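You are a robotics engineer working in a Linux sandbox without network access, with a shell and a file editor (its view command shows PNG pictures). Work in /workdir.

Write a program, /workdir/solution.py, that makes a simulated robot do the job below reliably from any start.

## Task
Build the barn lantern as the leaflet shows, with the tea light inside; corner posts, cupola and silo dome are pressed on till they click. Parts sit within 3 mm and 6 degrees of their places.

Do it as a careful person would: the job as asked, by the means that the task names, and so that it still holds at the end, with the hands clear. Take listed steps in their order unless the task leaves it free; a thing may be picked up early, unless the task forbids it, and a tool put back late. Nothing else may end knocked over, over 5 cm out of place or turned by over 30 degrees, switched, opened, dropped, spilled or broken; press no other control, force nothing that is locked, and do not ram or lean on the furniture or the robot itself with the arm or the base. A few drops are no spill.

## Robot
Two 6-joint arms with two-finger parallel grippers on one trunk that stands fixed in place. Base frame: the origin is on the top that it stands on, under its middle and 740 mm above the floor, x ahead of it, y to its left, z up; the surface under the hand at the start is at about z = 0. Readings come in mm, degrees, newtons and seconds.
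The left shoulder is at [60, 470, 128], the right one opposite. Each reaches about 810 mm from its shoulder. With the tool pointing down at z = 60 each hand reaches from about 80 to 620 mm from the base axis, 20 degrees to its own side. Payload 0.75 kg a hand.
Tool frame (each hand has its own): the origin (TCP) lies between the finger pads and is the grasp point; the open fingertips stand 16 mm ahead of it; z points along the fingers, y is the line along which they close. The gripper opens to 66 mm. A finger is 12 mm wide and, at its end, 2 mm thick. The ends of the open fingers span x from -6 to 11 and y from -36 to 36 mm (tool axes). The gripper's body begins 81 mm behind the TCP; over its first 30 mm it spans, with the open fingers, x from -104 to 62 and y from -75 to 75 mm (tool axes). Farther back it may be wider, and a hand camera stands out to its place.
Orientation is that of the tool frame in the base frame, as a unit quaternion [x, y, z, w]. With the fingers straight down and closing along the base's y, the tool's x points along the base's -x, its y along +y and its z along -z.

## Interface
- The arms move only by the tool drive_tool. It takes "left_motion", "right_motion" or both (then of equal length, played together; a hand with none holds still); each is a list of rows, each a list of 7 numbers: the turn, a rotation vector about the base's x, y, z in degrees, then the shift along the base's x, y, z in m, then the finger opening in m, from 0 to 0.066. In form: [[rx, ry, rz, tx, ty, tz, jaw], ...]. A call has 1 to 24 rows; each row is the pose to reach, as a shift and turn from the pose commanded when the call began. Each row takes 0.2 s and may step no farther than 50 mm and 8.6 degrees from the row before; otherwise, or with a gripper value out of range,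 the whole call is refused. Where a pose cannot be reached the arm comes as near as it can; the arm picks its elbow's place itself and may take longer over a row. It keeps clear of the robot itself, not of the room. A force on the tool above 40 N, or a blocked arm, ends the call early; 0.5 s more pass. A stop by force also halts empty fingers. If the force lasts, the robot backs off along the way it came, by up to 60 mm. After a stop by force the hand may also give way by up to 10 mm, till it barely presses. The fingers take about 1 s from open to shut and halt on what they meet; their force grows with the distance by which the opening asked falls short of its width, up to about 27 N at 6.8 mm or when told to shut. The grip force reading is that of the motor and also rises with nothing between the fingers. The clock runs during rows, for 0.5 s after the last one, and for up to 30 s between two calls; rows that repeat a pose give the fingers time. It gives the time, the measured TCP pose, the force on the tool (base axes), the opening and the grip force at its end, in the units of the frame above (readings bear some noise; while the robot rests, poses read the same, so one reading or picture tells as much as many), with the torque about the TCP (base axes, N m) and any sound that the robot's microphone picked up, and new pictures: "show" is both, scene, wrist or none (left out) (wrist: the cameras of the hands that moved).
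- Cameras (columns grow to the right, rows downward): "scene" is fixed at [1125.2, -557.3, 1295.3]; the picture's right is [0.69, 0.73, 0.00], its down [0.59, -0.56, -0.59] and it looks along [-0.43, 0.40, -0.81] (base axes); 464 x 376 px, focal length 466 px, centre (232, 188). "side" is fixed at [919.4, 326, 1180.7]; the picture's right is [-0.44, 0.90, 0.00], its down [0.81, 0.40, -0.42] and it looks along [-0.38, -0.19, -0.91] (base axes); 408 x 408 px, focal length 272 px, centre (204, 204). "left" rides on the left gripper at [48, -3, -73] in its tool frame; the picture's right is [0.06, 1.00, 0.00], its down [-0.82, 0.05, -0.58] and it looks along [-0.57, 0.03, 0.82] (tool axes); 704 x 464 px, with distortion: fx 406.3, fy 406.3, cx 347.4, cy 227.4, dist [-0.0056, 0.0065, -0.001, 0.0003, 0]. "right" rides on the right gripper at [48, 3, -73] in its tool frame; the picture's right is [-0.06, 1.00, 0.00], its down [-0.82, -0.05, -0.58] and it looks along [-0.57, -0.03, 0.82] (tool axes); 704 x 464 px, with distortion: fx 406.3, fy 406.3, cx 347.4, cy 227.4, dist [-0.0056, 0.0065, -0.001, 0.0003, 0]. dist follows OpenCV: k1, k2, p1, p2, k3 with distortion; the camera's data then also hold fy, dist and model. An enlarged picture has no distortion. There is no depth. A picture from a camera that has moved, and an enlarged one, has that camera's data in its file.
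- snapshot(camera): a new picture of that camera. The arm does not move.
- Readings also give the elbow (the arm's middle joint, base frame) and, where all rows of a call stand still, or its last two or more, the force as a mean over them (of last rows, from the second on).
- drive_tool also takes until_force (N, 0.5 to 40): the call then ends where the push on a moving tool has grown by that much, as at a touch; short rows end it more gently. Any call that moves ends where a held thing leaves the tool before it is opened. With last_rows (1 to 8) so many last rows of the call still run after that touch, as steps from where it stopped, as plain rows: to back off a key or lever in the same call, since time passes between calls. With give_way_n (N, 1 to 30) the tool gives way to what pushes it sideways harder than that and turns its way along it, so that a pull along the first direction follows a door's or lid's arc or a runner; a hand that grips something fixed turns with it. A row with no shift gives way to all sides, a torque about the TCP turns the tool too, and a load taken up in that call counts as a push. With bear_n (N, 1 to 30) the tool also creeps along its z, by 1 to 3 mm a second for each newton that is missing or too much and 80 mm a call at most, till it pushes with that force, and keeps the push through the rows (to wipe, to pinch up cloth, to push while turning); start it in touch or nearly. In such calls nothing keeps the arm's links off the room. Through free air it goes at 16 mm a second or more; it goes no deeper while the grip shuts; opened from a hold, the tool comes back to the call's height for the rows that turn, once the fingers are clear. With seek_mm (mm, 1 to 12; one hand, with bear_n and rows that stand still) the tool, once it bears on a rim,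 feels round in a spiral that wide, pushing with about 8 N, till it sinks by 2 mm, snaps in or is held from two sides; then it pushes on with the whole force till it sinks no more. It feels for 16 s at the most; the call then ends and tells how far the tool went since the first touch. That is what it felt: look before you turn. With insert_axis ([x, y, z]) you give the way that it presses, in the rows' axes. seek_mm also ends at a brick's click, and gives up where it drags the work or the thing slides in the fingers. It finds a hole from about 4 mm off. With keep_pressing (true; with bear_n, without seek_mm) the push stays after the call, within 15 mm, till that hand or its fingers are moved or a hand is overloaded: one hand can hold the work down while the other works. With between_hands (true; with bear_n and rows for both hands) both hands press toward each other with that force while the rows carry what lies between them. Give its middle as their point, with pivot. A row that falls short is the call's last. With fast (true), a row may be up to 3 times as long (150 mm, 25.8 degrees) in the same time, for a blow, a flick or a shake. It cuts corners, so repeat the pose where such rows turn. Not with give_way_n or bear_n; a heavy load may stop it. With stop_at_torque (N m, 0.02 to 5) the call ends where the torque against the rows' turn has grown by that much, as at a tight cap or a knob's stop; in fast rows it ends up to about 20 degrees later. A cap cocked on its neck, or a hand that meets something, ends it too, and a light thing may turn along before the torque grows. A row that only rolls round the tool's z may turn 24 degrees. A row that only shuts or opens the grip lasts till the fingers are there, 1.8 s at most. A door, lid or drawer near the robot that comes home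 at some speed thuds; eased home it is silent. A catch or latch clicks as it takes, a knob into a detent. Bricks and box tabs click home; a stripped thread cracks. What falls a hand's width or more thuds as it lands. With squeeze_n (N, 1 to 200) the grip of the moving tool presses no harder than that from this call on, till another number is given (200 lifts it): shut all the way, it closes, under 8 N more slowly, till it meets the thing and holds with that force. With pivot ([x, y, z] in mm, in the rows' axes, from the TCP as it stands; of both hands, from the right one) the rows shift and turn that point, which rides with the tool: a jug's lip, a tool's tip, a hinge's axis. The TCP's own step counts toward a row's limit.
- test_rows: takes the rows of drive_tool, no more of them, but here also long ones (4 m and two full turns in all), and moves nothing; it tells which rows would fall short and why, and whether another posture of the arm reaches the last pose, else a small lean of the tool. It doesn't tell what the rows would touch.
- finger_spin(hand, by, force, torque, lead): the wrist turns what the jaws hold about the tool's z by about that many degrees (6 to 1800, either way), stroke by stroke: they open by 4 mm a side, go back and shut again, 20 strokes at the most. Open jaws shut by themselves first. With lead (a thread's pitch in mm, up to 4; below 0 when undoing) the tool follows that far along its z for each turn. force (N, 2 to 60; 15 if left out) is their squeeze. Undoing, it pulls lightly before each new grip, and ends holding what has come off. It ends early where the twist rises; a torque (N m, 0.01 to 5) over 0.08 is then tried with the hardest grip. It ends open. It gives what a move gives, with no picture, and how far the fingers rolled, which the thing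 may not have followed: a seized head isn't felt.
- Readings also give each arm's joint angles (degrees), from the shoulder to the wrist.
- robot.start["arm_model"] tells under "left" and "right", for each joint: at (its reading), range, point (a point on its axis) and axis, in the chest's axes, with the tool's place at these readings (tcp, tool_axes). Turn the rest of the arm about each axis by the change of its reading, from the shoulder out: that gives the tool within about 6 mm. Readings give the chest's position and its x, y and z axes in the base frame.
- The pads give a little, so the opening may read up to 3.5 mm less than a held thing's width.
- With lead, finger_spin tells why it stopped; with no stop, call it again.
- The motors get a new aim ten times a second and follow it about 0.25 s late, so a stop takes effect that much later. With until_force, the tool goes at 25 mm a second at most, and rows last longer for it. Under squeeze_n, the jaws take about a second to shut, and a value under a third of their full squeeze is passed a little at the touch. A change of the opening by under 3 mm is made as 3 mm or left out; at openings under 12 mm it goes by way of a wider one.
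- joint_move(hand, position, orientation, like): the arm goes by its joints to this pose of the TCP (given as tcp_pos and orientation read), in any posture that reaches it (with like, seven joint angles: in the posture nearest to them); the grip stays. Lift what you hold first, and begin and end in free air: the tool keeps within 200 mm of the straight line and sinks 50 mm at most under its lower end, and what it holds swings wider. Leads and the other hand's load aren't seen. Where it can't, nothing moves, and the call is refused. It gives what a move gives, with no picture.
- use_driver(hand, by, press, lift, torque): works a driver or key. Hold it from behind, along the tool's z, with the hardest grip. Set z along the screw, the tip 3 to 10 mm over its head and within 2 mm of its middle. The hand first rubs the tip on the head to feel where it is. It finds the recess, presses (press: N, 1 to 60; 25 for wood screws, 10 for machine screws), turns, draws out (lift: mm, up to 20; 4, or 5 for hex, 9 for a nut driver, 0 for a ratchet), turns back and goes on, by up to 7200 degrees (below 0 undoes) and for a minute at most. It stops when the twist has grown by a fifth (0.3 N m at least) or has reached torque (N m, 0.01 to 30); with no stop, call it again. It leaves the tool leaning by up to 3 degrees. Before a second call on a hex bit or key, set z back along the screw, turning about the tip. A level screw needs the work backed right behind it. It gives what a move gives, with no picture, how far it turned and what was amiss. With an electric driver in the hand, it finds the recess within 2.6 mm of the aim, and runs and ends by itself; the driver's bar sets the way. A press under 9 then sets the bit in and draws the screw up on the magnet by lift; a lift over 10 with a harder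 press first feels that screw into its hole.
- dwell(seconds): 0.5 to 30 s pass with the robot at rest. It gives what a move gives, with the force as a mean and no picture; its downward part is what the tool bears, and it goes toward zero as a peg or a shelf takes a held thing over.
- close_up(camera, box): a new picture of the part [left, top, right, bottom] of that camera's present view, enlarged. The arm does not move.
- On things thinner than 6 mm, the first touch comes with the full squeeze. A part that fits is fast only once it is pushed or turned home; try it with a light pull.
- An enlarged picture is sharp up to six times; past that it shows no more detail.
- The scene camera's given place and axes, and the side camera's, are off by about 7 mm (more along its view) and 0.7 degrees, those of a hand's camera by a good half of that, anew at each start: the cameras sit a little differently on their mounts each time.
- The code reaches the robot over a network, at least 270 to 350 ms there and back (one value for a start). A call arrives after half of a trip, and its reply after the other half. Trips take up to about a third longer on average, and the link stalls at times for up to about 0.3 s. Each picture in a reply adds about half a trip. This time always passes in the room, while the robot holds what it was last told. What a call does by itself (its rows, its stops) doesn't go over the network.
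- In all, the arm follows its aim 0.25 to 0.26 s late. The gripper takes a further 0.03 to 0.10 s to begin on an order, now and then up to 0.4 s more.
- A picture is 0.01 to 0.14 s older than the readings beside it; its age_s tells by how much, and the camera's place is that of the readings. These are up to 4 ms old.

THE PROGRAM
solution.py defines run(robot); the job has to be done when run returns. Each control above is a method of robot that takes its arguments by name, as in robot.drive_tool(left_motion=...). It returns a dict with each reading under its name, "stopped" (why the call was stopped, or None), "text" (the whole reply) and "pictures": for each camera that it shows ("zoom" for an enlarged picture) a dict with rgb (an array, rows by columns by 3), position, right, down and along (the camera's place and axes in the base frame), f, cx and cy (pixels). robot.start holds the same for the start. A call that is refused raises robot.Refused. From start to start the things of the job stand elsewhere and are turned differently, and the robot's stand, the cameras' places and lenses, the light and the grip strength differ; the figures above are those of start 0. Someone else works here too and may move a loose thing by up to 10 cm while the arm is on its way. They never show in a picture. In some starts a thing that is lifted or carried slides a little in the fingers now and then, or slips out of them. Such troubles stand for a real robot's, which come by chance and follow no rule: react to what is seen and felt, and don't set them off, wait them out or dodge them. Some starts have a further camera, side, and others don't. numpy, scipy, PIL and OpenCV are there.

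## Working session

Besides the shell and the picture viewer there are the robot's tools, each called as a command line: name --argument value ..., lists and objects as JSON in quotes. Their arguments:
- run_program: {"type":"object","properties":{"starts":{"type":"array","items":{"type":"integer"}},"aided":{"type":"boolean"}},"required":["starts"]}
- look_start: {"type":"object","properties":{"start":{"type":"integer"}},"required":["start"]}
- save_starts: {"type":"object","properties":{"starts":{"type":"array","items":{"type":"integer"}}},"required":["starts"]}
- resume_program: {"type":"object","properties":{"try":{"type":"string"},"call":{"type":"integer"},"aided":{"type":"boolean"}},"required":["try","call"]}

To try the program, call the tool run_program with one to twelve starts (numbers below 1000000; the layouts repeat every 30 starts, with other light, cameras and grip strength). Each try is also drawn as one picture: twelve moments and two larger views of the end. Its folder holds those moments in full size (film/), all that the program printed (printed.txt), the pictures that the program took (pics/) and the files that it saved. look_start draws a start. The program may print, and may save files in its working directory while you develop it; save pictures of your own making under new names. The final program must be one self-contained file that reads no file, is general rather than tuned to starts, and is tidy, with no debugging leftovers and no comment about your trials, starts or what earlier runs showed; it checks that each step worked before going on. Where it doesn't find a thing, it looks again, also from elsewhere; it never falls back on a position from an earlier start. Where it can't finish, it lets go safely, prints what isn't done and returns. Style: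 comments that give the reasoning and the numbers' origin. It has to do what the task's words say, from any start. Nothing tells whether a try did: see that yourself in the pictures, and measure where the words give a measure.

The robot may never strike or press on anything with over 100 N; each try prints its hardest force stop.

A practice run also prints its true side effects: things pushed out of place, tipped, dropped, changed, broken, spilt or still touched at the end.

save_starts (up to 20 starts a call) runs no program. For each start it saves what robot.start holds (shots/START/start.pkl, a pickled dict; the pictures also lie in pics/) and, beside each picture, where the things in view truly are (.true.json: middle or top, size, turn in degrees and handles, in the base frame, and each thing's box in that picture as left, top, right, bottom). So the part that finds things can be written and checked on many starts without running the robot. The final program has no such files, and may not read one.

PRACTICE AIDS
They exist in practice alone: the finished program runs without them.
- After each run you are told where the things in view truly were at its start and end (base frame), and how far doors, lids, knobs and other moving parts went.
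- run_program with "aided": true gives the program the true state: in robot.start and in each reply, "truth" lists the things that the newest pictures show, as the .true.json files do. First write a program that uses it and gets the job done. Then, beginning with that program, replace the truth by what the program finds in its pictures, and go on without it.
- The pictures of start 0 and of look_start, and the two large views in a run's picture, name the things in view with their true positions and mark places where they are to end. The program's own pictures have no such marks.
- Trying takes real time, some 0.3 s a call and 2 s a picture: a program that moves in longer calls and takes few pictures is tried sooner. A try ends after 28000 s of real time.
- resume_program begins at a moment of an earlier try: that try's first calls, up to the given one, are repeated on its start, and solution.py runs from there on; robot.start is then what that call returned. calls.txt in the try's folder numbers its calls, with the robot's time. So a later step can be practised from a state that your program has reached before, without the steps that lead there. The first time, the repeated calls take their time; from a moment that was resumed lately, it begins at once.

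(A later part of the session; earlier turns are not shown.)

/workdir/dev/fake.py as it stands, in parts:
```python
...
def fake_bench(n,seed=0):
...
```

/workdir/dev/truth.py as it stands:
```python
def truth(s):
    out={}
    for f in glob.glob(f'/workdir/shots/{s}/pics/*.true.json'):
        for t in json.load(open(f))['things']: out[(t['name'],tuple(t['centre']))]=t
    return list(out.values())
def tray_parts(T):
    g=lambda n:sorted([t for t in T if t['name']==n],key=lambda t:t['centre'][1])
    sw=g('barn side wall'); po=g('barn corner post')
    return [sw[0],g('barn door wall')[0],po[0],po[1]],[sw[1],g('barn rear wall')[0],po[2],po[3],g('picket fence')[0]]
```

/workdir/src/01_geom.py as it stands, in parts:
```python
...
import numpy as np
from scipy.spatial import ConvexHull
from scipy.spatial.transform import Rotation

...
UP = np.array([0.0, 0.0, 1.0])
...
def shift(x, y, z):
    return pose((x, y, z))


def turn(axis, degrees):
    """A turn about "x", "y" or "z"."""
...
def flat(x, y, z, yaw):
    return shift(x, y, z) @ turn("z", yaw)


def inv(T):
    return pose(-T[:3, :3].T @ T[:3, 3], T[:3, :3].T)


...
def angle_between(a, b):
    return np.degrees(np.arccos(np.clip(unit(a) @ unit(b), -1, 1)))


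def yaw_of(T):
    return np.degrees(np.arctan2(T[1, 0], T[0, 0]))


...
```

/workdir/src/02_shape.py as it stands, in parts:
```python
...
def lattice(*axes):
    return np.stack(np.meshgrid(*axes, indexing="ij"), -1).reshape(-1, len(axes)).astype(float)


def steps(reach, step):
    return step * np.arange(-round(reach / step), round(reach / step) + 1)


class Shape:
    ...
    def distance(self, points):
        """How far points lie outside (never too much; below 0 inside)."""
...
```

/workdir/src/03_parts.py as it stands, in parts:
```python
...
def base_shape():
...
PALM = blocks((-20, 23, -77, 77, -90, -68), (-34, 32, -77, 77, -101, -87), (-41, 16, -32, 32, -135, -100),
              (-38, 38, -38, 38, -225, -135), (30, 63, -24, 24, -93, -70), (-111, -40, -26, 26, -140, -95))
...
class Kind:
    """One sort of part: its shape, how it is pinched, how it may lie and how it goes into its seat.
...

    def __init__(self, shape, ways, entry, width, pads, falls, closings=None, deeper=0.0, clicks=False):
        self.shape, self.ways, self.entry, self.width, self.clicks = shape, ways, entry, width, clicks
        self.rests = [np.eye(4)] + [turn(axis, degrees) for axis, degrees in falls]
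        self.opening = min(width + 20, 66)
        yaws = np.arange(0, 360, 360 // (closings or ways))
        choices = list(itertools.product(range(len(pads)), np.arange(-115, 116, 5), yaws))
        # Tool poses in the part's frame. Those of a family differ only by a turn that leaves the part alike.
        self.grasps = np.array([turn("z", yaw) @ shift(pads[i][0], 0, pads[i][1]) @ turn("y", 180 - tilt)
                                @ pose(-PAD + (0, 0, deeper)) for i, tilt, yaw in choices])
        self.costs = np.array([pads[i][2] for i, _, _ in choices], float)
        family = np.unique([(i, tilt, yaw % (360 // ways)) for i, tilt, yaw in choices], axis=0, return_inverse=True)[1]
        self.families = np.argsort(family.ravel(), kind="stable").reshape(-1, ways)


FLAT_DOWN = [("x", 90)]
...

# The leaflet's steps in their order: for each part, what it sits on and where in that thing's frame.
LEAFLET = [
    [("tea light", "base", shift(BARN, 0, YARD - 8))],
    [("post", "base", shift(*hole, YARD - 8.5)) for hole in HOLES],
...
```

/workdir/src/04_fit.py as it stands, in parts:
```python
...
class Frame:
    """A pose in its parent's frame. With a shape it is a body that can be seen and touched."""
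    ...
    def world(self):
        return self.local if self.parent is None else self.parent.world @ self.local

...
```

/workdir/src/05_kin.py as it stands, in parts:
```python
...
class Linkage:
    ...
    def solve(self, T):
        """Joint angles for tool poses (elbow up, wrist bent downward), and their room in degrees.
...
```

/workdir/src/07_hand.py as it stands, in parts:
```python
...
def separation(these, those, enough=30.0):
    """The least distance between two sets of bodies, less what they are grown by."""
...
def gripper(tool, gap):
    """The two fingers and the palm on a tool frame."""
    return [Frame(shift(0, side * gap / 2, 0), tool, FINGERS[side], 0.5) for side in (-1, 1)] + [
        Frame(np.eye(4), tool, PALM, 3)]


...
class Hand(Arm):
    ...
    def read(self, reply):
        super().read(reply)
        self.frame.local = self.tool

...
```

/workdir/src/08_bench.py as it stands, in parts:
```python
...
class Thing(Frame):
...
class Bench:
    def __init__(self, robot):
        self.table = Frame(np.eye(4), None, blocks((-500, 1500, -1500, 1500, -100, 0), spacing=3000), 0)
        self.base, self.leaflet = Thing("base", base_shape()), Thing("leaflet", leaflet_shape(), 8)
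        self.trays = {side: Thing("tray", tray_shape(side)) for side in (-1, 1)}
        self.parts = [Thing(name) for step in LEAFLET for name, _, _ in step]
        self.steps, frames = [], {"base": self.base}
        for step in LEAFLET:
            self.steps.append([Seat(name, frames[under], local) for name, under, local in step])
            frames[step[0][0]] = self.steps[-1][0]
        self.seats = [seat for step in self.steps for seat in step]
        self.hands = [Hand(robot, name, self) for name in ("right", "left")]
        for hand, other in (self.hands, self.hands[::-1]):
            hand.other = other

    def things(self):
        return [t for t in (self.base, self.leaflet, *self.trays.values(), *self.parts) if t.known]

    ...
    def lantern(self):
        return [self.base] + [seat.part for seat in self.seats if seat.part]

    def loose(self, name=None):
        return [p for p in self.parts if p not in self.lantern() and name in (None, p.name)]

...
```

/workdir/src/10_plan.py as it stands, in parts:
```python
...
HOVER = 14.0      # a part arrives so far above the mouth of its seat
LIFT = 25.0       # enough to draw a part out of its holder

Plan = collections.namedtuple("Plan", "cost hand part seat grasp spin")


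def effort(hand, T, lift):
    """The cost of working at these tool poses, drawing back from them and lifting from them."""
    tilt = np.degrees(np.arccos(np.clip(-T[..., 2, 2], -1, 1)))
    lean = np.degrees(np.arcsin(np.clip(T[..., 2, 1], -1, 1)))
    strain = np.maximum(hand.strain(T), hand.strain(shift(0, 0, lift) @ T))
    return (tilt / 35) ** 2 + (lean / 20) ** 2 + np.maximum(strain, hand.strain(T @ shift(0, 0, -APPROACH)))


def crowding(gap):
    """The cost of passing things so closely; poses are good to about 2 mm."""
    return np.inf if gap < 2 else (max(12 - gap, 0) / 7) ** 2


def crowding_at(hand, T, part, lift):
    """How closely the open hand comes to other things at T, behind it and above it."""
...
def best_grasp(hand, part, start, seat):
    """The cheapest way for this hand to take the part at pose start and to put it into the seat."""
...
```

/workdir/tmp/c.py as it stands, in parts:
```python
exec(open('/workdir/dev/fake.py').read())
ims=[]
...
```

View /workdir/tmp/o.png

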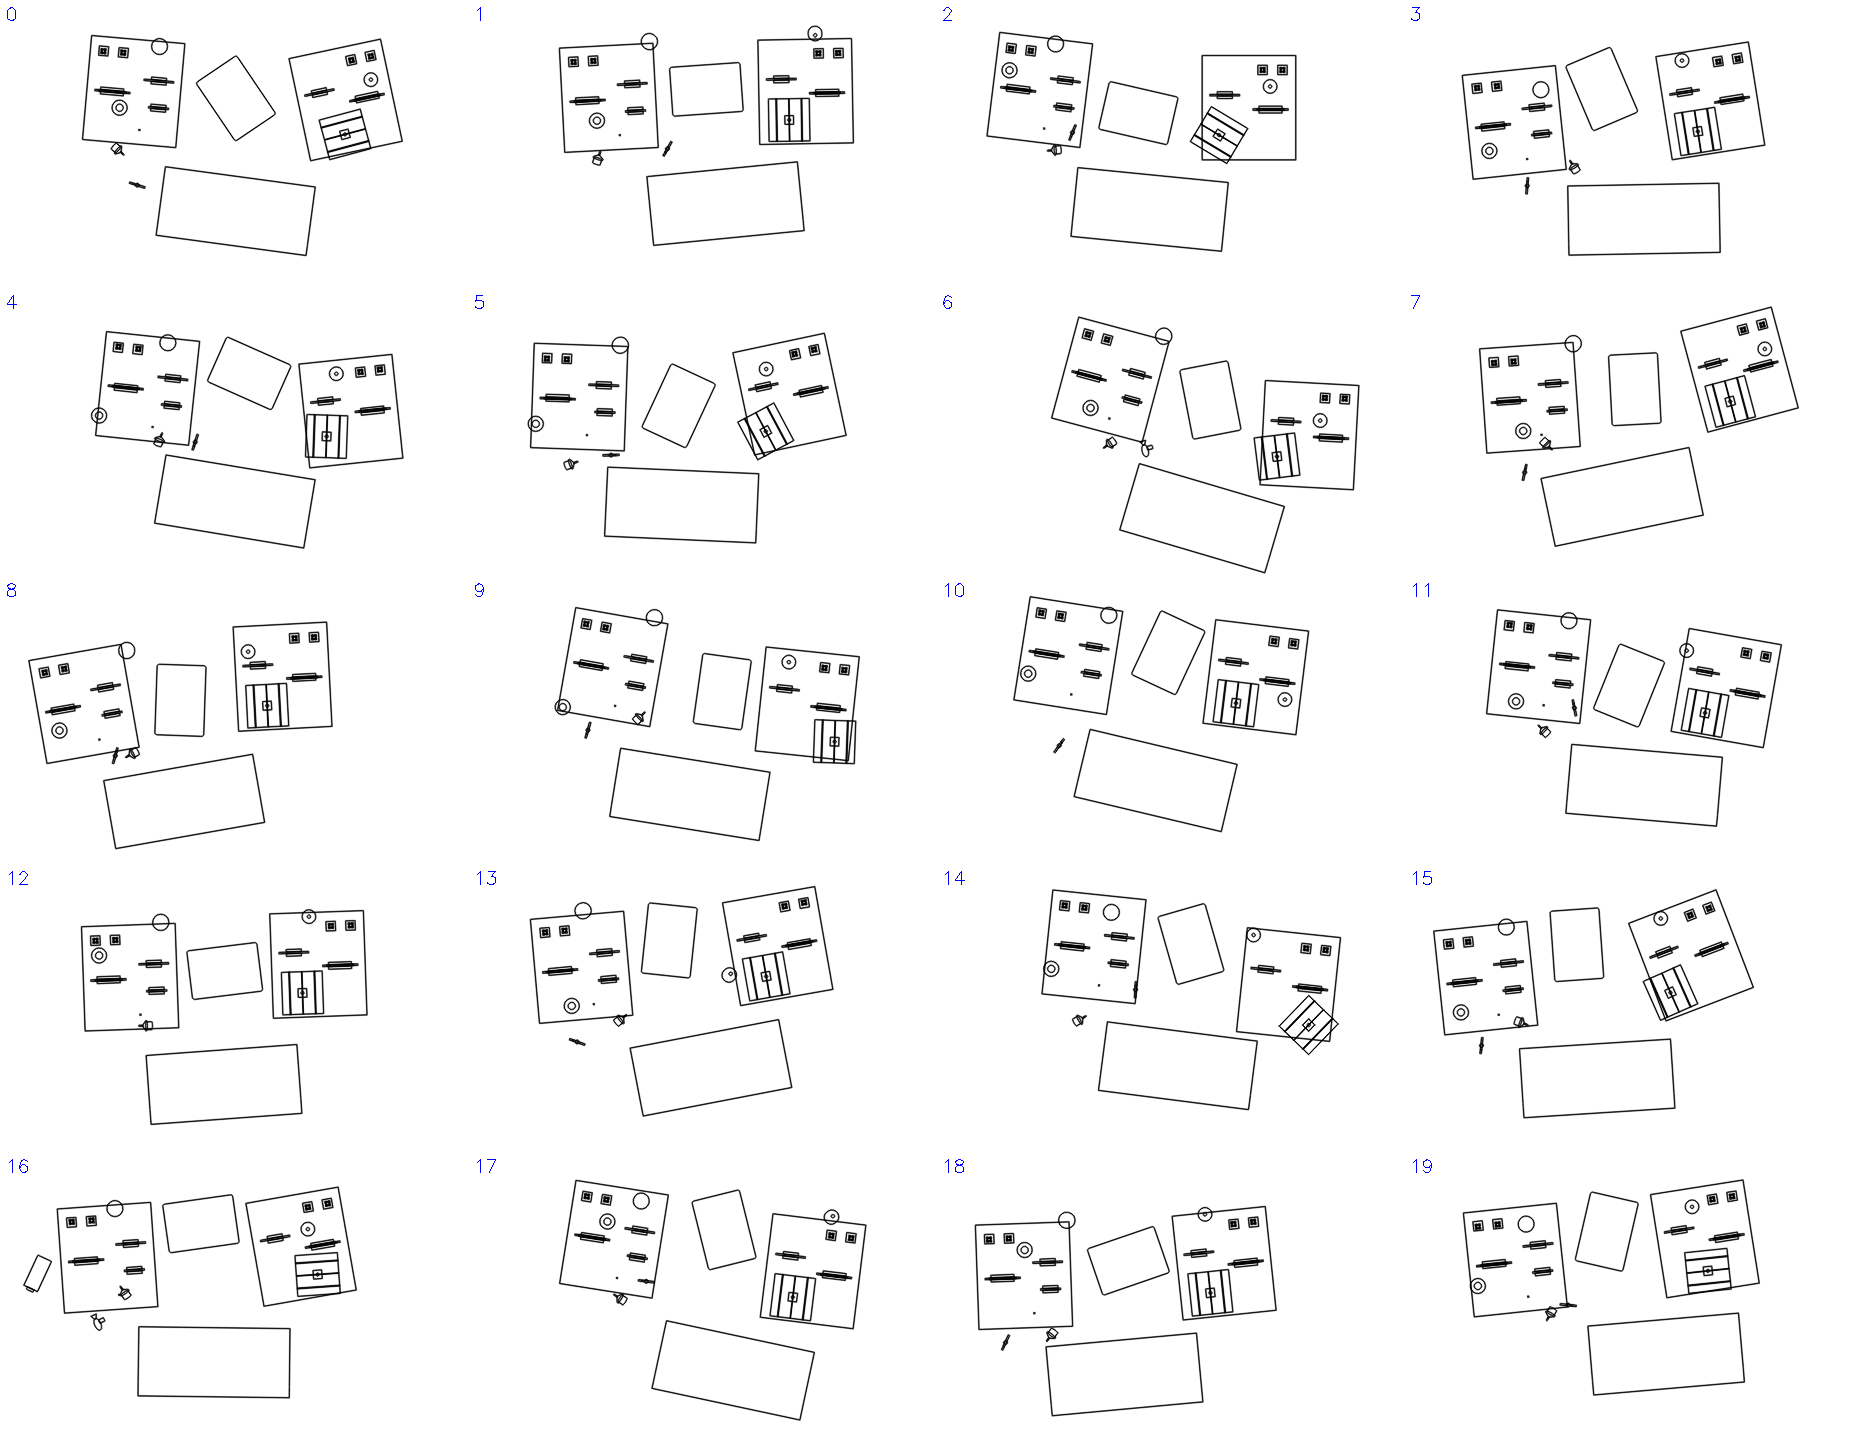

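```bash
cd /workdir && python3 - <<'E'
s=open('src/03_parts.py').read()
s=s.replace("closings=None, deeper=0.0, clicks=False):","closings=None, deeper=0.0, clicks=False,\n                 at=np.eye(4)):")
s=s.replace('self.grasps = np.array([turn("z", yaw)','self.grasps = np.array([at @ turn("z", yaw)')
s=s.replace('''        self.families = np.argsort(family.ravel(), kind="stable").reshape(-1, ways)
''','''        self.families = np.argsort(family.ravel(), kind="stable").reshape(-1, ways)
        self.slants = np.array([tilt for _, tilt, _ in choices])
''')
s=s.replace('''

# The leaflet's steps''','''
# The base is pinched by the rim that the silo's recess leaves on two sides.
RIMS = [Kind(base_shape(), 1, 0, width, [(0, 12.5, 0)], [], 2, at=at)
        for width, at in ((24.3, shift(62, 55.9, 0)), (14.3, flat(90.9, 22, 0, 90)))]

# The leaflet's steps''')
open('src/03_parts.py','w').write(s)
s=open('src/08_bench.py').read()
s=s.replace('Thing("base", base_shape())','Thing("base", RIMS[0].shape)')
open('src/08_bench.py','w').write(s)
E
cat >> src/10_plan.py <<'E'


def next_plan(bench, seats):
    """Shares out the parts among one step's empty seats, and returns the plan to do first."""
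    parts = [part for part in bench.loose() if part.known and part.name in [seat.name for seat in seats]]
    plans = {(part, seat): min((best_grasp(hand, part, part.world, seat) for hand in bench.hands),
                               key=lambda plan: plan.cost)
             for part in parts for seat in seats if part.name == seat.name}
    costs = [[min(plans[part, seat].cost, HOPELESS) if (part, seat) in plans else 99 for seat in seats] for part in parts]
    chosen = [plans[parts[i], seats[j]] for i, j in zip(*linear_sum_assignment(costs))]
    # The hardest comes first, while the others aren't in its way yet.
    return max(chosen, key=lambda plan: plan.cost if plan.cost < AWKWARD else -plan.cost)


# ----------------------------------------------------------------------------
# Where the base should stand. No one stance suits both arms and all parts, so it is slid and turned.
# ----------------------------------------------------------------------------

GRID = (np.arange(300, 700, 20), np.arange(-300, 301, 10), np.arange(0, 360, 15))  # x, y, yaw


def sweep(points, poses, things):
    """For each pose, how near the points of a body in that pose come to the things."""
    least, middle = np.full(len(poses), 30.0), points.mean(0)
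    radius = np.linalg.norm(points - middle, axis=1).max()
    for thing in things:
        T = inv(thing.world) @ poses
        near = thing.shape.distance(T[:, :3, :3] @ middle + T[:, :3, 3]) < radius + least
        P = points @ np.swapaxes(T[near, :3, :3], 1, 2) + T[near, None, :3, 3]
        gaps = thing.shape.distance(P.reshape(-1, 3)).reshape(P.shape[:2]).min(1) - thing.grow
        least[near] = np.minimum(least[near], gaps)
    return least


def seat_outlook(bench, hand, part, seats, built, stances):
    """Roughly what it would cost this hand to put the part into each seat, with the base at each stance."""
    kind, best = part.kind, np.full((len(seats), len(stances)), HOPELESS)
    costs = effort(hand, part.world @ kind.grasps, LIFT) + kind.costs
    for family in kind.families[kind.slants[kind.families[:, 0]] % 10 == 0]:
        take = HOPELESS
        for i in family[np.argsort(costs[family])]:
            if costs[i] < take - 0.3:
                take = min(take, costs[i] + crowding_at(hand, part.world @ kind.grasps[i], part, LIFT))
        for (k, seat), i in itertools.product(enumerate(seats), family[::kind.ways // 12 + 1] if take < HOPELESS else ()):
            T = seat.world @ kind.grasps[i]
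            fixed = take + crowding(separation(gripper(Frame(T), kind.opening)[2:], [bench.table, *built], 12))
            worth = np.flatnonzero(fixed + (kind.slants[i] / 35) ** 2 < best[k])
            T = stances[worth] @ (inv(bench.base.world) @ T)
            put = fixed + effort(hand, T, kind.entry + HOVER)
            better = put < best[k, worth]
            better[better] = sweep(PALM.corners, T[better], [bench.leaflet]) > 8
            best[k, worth[better]] = put[better]
    return best


def outlook(bench, stances):
    """The cost of each step that is left, with the base at each stance."""
    built, costs, gone = [seat for seat in bench.seats if seat.part], [], []
    for step in bench.steps:
        shares = []
        for name in {seat.name for seat in step if not seat.part}:
            seats = [seat for seat in step if seat.name == name and not seat.part]
            parts = [part for part in bench.loose(name) if part.known]
            table = [np.minimum(*[seat_outlook(bench, hand, part, seats, built, stances) for hand in bench.hands])
                     for part in parts]
            shares += [np.min([sum(row[k] ** 2 for row, k in zip(table, order))
                               for order in itertools.permutations(range(len(seats)))], axis=0)] if parts else []
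            gone += parts
        costs += [sum(shares)] if shares else []
        built += step
        for part in gone:  # by the next step these have left their places
            part.known = False
    for part in gone:
        part.known = True
    return np.array(costs)


def base_moves(bench):
    """The slides that bring the base to its best stance: for each the hand, rim, grasp and the poses on the way."""
    base, cells = bench.base, lattice(*GRID)
    here = np.r_[base.world[:2, 3], yaw_of(base.world) % 360]
    start = np.abs(cells - here).sum(1).argmin()
    stances = np.array([flat(x, y, 0, yaw) for x, y, yaw in cells + here - cells[start]])
    others = [thing for thing in bench.things() if thing not in bench.lantern()]
    cloud = base.shape.cloud
    edge = cloud[(cloud[:, 2] < 1) & ((np.abs(cloud[:, :2]) > base.shape.high[:2] - 3).any(1))] + 4 * UP
    room = sweep(edge, stances, others)
    free = np.flatnonzero(room >= min(3.9, room[start]))
    stances, start, n = stances[free], np.searchsorted(free, start), len(free)
    spots = np.c_[cells[free, :2] / (20, 10), 3.83 * np.cos(np.radians(cells[free, 2:] - (0, 90)))]
    a, b = cKDTree(spots).query_pairs(1.8, output_type="ndarray").T  # neighbours in the grid

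    # A graph with one layer for the base lying free, and one for each way of holding it.
    holds, edges = [None], []
    for hand, rim in itertools.product(bench.hands, RIMS):
        for grasp in rim.grasps[np.isin(rim.slants, steps(45, 15))]:
            if separation(gripper(Frame(base.world @ grasp), rim.opening), bench.lantern()[1:]) > 8:
                cost, q = effort(hand, stances @ grasp, 0), hand.solve(stances @ grasp)[0]
                good = cost < 3
                good[good] = sweep(PALM.cloud[::6], stances[good] @ grasp, others) > 15
                joined = good[a] & good[b] & (np.abs(q[a] - q[b]).max(1) < 40)
                layer, at = n * len(holds), np.flatnonzero(good)
                edges += [(at, layer + at, 0.4 + 0.1 * cost[at]), (layer + a[joined], layer + b[joined],
                          0.01 * np.linalg.norm(spots[a[joined]] - spots[b[joined]], axis=1))]
                holds.append((hand, rim, grasp))
    if not edges:
        return []
    i, j, weights = map(np.concatenate, zip(*edges))
    bother, before = dijkstra(csr_matrix((weights, (i, j)), (n * len(holds),) * 2), False, start, True)
    near = np.flatnonzero(np.isfinite(bother[:n]))
    costs = outlook(bench, stances[near])
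    # Each stance is kept for as many steps as it serves; the rest are reckoned at their best, after another slide.
    excess = np.cumsum(costs - costs.min(1, keepdims=True), axis=0)
    later = np.r_[np.linspace(8, 3, len(costs))[:-1], 0]
    nodes = [near[(bother[near] + (excess + later[:, None]).min(0)).argmin()]]
    while nodes[0] != start:
        nodes.insert(0, before[nodes[0]])
    return [(*holds[layer], stances[np.array(list(run)) % n])
            for layer, run in itertools.groupby(nodes, lambda node: node // n) if layer]
E
python3 - <<'E'
s=open('/workdir/src/01_geom.py').read()
s=s.replace("from scipy.spatial import ConvexHull\n","from scipy.optimize import least_squares, linear_sum_assignment\nfrom scipy.sparse import csr_matrix\nfrom scipy.sparse.csgraph import dijkstra\nfrom scipy.spatial import ConvexHull, cKDTree\n")
open('/workdir/src/01_geom.py','w').write(s)
s=open('/workdir/src/10_plan.py').read()
s=s.replace('''
Plan = coll''','''AWKWARD = 3.0     # a cost like that of a slant of 43 degrees at both ends; worth sliding the base for
HOPELESS = 9.0

Plan = coll''')
open('/workdir/src/10_plan.py','w').write(s)
E
cat > dev/sim.py <<'E'
exec(open('/workdir/dev/fake.py').read())
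for n in map(int,sys.argv[1:]):
    b=fake_bench(n); t0=time.time(); out=[]; first=True; tb=0
    for step in b.steps:
        while [s for s in step if not s.part] and [p for p in b.loose() if p.known and p.name in [s.name for s in step]]:
            seats=[s for s in step if not s.part]; p=next_plan(b,seats)
            if first or p.cost>AWKWARD or p.part.name=='silo':
                t1=time.time(); M=base_moves(b); first=False; tb+=time.time()-t1
                if M: b.base.local=M[-1][3][-1]; out.append('[%s->%.0f,%.0f,%.0f]'%(''.join(m[0].name[0] for m in M),*b.base.local[:2,3],yaw_of(b.base.local))); p=next_plan(b,seats)
            out.append('%s:%s%.1f/%.0f'%(p.part.name[:4],p.hand.name[0],p.cost,angle_between(p.grasp[:3,2],-UP)))
            p.part.put(p.seat.world,p.seat.parent); p.seat.part=p.part
    print(n,' '.join(out),'%.0fs(%.0f)'%(time.time()-t0,tb),flush=True)
E
export OMP_NUM_THREADS=1 OPENBLAS_NUM_THREADS=1; (python3 dev/sim.py 0 3 > tmp/s1 2>&1 & python3 dev/sim.py 6 8 > tmp/s2 2>&1; wait); cat tmp/s1 tmp/s2
```

```text
0 [l->388,26,79] tea :r0.7/5 post:l0.3/10 post:l0.3/10 post:r0.2/5 post:r0.2/5 side:l1.2/20 side:r0.2/0 door:r0.7/10 rear:l0.2/10 roof:r0.3/10 cupo:l3.5/50 vane:l0.7/20 silo:l0.1/0 dome:l0.7/20 fenc:l3.1/40 21s(14)
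3 [l->394,42,68] tea :r1.5/20 post:r0.3/10 post:r0.3/10 post:l0.2/5 post:l0.1/0 side:r0.3/10 side:l0.2/5 door:r0.7/10 rear:l0.0/0 roof:r0.4/10 cupo:l3.0/50 vane:l0.7/20 silo:l0.0/0 dome:l0.0/0 fenc:l3.2/40 19s(16)
6 [r->370,-71,86] tea :r0.9/15 post:l1.2/25 post:l1.0/20 post:r0.0/0 post:r0.0/0 side:r0.0/0 side:rinf/115 rear:l1.2/20 door:r0.0/0 roof:r0.0/0 cupo:l3.0/55 vane:rinf/115 silo:l0.2/5 dome:l2.6/30 fenc:l3.1/40 31s(23)
8 [l->396,50,13] tea :rinf/115 post:r0.7/20 post:r0.4/15 post:l0.1/0 post:l0.1/0 side:r1.3/25 side:l0.2/5 door:r0.5/15 rear:l0.1/5 roof:r0.8/20 [l->396,130,43] cupo:rinf/115 vane:l0.4/5 silo:l0.0/0 dome:l0.3/15 fenc:l3.1/40 24s(17)
```

```bash
cd /workdir && export OMP_NUM_THREADS=1 OPENBLAS_NUM_THREADS=1; sed -i "s/out.append('%s:%s%.1f\/%.0f'%(p.part.name\[:4\],p.hand.name\[0\],p.cost,angle_between(p.grasp\[:3,2\],-UP)))/out+=['%s:%s%.1f\/%.0f'%(p.part.name[:4],p.hand.name[0],p.cost,angle_between(p.grasp[:3,2],-UP))]*int(p.cost>1)/" dev/sim.py; (python3 dev/sim.py 1 2 4 5 7 9 10 11 > tmp/s1 2>&1 & python3 dev/sim.py 12 13 14 15 16 17 18 19 > tmp/s2 2>&1; wait); cat tmp/s1 tmp/s2
```

```text
1 [l->393,19,94] tea :rinf/115 side:r2.6/20 door:r1.5/25 cupo:l5.2/75 vane:l1.7/25 dome:l3.8/35 fenc:l3.2/40 19s(12)
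2 [l->387,29,92] side:l2.6/10 cupo:l7.1/70 fenc:l3.1/40 21s(15)
4 [r->404,29,-9] cupo:l2.3/40 vane:rinf/115 silo:l1.3/10 fenc:rinf/115 20s(16)
5 [l->374,76,80] tea :r1.1/5 door:r1.1/20 cupo:l4.0/60 vane:l2.2/10 dome:l1.2/35 fenc:l3.1/40 22s(16)
7 [r->420,-40,-72] tea :rinf/115 rear:l1.0/20 cupo:l2.8/45 [rl->420,90,3] [l->520,0,123] dome:l1.3/35 fenc:l3.1/40 21s(13)
9 [l->380,45,67] [ll->400,15,97] cupo:l3.1/50 vane:l1.3/25 dome:l1.6/20 fenc:l3.1/40 18s(14)
10 [l->428,26,65] post:l3.9/30 side:l2.1/25 vane:rinf/115 dome:l1.6/30 fenc:l3.0/40 17s(13)
11 [l->417,-24,-7] cupo:l4.2/65 vane:rinf/115 silo:l3.5/30 dome:l1.3/25 fenc:rinf/115 17s(13)
12 [l->384,17,67] cupo:l2.8/45 dome:l1.2/30 fenc:l3.1/40 14s(10)
13 [ll->429,-18,9] tea :r4.5/30 post:r1.2/25 post:r1.2/25 side:r2.4/35 cupo:l6.9/70 vane:rinf/115 silo:l2.4/25 dome:l1.7/30 fenc:rinf/115 21s(14)
14 [r->419,-57,-104] post:l1.6/30 side:l2.7/30 [r->439,-47,-59] rear:l1.1/20 cupo:l7.0/70 vane:l2.0/30 silo:rinf/115 dome:rinf/115 fenc:rinf/115 21s(16)
15 tea :rinf/115 [l->477,141,64] post:r1.9/30 post:r1.6/30 [l->397,51,4] side:r6.0/50 [l->417,161,49] cupo:l3.1/50 fenc:l3.1/40 26s(24)
16 tea :rinf/115 post:rinf/115 post:rinf/115 side:rinf/115 rear:l4.5/45 door:rinf/115 roof:rinf/115 cupo:l3.6/60 vane:rinf/115 silo:rinf/115 dome:rinf/115 fenc:rinf/115 33s(30)
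17 [rll->365,30,89] tea :r1.2/5 post:l1.1/15 cupo:l6.9/70 fenc:l3.1/40 19s(14)
18 [l->379,47,4] tea :r2.2/25 [l->399,147,49] cupo:l6.9/70 fenc:l3.1/40 21s(16)
19 [l->420,38,2] tea :rinf/115 post:r1.5/25 side:r2.1/30 door:rinf/115 roof:r1.7/30 cupo:l3.8/55 silo:l1.3/10 fenc:rinf/115 19s(14)
```

```bash
cd /workdir && export OMP_NUM_THREADS=1 OPENBLAS_NUM_THREADS=1; cat > tmp/c.py <<'E'
exec(open('/workdir/dev/fake.py').read())
name=sys.argv[1]
for n in map(int,sys.argv[2:]):
    b=fake_bench(n); 
    for st in b.steps:
        if name in [s.name for s in st]: break
        for s in st:
            for p in b.loose(s.name): p.known=False
    for p in b.loose(name):
      h=b.hands[int(p.world[1,3]>0)]; k=p.kind; c=effort(h,p.world@k.grasps,LIFT)+k.costs; o={}
      for i in np.argsort(c):
        t=abs(k.slants[i])
        if t%10==0 and c[i]<o.get(t,8): o[t]=min(o.get(t,99),c[i]+crowding_at(h,p.world@k.grasps[i],p,LIFT))
      print(n,p.middle.round(),round(np.linalg.norm((p.middle-h.link.shoulder)[:2])),'tilt',round(angle_between(p.world[:3,2],UP)),{int(t):round(float(v),1) for t,v in sorted(o.items())})
E
python3 tmp/c.py 'tea light' 0 1 2 7 8 13 15 16 18 19; python3 tmp/c.py 'side wall' 1 2 6 14 15;  python3 tmp/c.py 'door wall' 15 16 19
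```

```text
0 [ 560. -379.   27.] 508 tilt 0 {0: 0.7, 10: 0.4, 20: 99.0, 30: 99.0, 40: 99.0, 50: 99.0, 60: 99.0, 70: 99.0, 80: 99.0, 90: 99.0}
1 [ 685. -313.   23.] 644 tilt 19 {0: 2.1, 10: 99.0, 20: 99.0, 30: 99.0, 40: 99.0, 50: 99.0, 60: 99.0, 70: 99.0}
2 [ 541. -277.   27.] 518 tilt 0 {0: 0.6, 10: 1.6, 20: 99.0, 30: 99.0, 40: 99.0, 50: 99.0, 60: 99.0, 70: 99.0, 80: 99.0, 90: 99.0}
7 [ 612. -351.   27.] 565 tilt 0 {0: 1.2, 10: 99.0, 20: 99.0, 30: 99.0, 40: 99.0, 50: 99.0, 60: 99.0, 70: 99.0, 80: 99.0}
8 [571. -38.  27.] 669 tilt 0 {30: 99.0, 40: 99.0, 50: 99.0, 60: 99.0, 70: 99.0, 80: 99.0}
13 [475. -77.  23.] 572 tilt 20 {0: 0.5, 10: 1.2, 20: 1.9, 30: 3.3, 40: 99.0, 50: 99.0, 60: 99.0, 70: 99.0, 80: 99.0, 90: 99.0, 100: 99.0}
15 [630. -62.  27.] 701 tilt 0 {40: 99.0, 50: 99.0, 60: 99.0, 70: 99.0, 80: 99.0}
16 [ 567. -204.   27.] 573 tilt 0 {0: 99.0, 10: 99.0, 20: 99.0, 30: 99.0, 40: 99.0, 50: 99.0, 60: 99.0, 70: 99.0, 80: 99.0}
18 [608. -96.  27.] 663 tilt 0 {30: 2.0, 40: 99.0, 50: 99.0, 60: 99.0, 70: 99.0, 80: 99.0}
19 [ 629. -149.   27.] 653 tilt 0 {20: 2.5, 30: 99.0, 40: 99.0, 50: 99.0, 60: 99.0, 70: 99.0, 80: 99.0}
1 [ 561. -219.   40.] 560 tilt 0 {0: 0.0, 10: 0.1, 20: 0.3, 30: 0.8, 40: 1.4, 50: 2.7, 60: 99.0, 70: 99.0, 80: 99.0, 90: 99.0}
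1 [548. 195.  40.] 560 tilt 0 {0: 0.0, 10: 0.1, 20: 0.3, 30: 0.8, 40: 1.4, 50: 3.2, 60: 99.0, 70: 99.0, 80: 99.0}
2 [ 517. -151.   40.] 557 tilt 0 {0: 0.0, 10: 0.1, 20: 0.3, 30: 0.8, 40: 1.4, 50: 2.8, 60: 99.0, 70: 99.0, 80: 99.0}
2 [558. 292.  40.] 529 tilt 0 {0: 0.0, 10: 0.1, 20: 0.3, 30: 0.8, 40: 1.4, 50: 3.5, 60: 99.0, 70: 99.0, 80: 99.0, 90: 99.0}
6 [ 411. -321.   40.] 381 tilt 0 {0: 0.0, 10: 0.1, 20: 0.3, 30: 0.7, 40: 1.3, 50: 2.1, 60: 3.2, 70: 4.5, 80: 7.6, 90: 99.0}
6 [543.  93.  40.] 613 tilt 0 {30: 1.2, 40: 1.4, 50: 2.7, 60: 99.0, 70: 99.0, 80: 99.0}
14 [ 488. -265.   40.] 474 tilt 0 {0: 0.0, 10: 0.1, 20: 0.3, 30: 0.8, 40: 1.5, 50: 2.9, 60: 99.0, 70: 99.0, 80: 99.0}
14 [579. 142.  40.] 614 tilt 0 {30: 0.9, 40: 1.4, 50: 2.7, 60: 99.0, 70: 99.0, 80: 99.0}
15 [536. -71.  40.] 621 tilt 0 {50: 3.5, 60: 99.0, 70: 99.0, 80: 99.0}
15 [506. 361.  40.] 459 tilt 0 {0: 0.0, 10: 0.1, 20: 0.3, 30: 0.8, 40: 1.4, 50: 2.3, 60: 3.3, 70: 5.2, 80: 99.0, 90: 99.0}
15 [ 544. -203.   60.] 553 tilt 0 {0: 0.3, 10: 0.1, 20: 0.3, 30: 0.8, 40: 1.4, 50: 2.2, 60: 3.2, 70: 4.4, 80: 5.9, 90: 7.7}
16 [ 524. -245.   60.] 516 tilt 0 {0: 0.0, 10: 0.1, 20: 0.3, 30: 0.8, 40: 1.4, 50: 2.2, 60: 3.2, 70: 4.4, 80: 5.9, 90: 7.6}
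19 [ 545. -245.   60.] 535 tilt 0 {0: 0.1, 10: 0.1, 20: 0.3, 30: 0.8, 40: 1.4, 50: 2.2, 60: 3.2, 70: 4.4, 80: 5.9, 90: 7.7}
```

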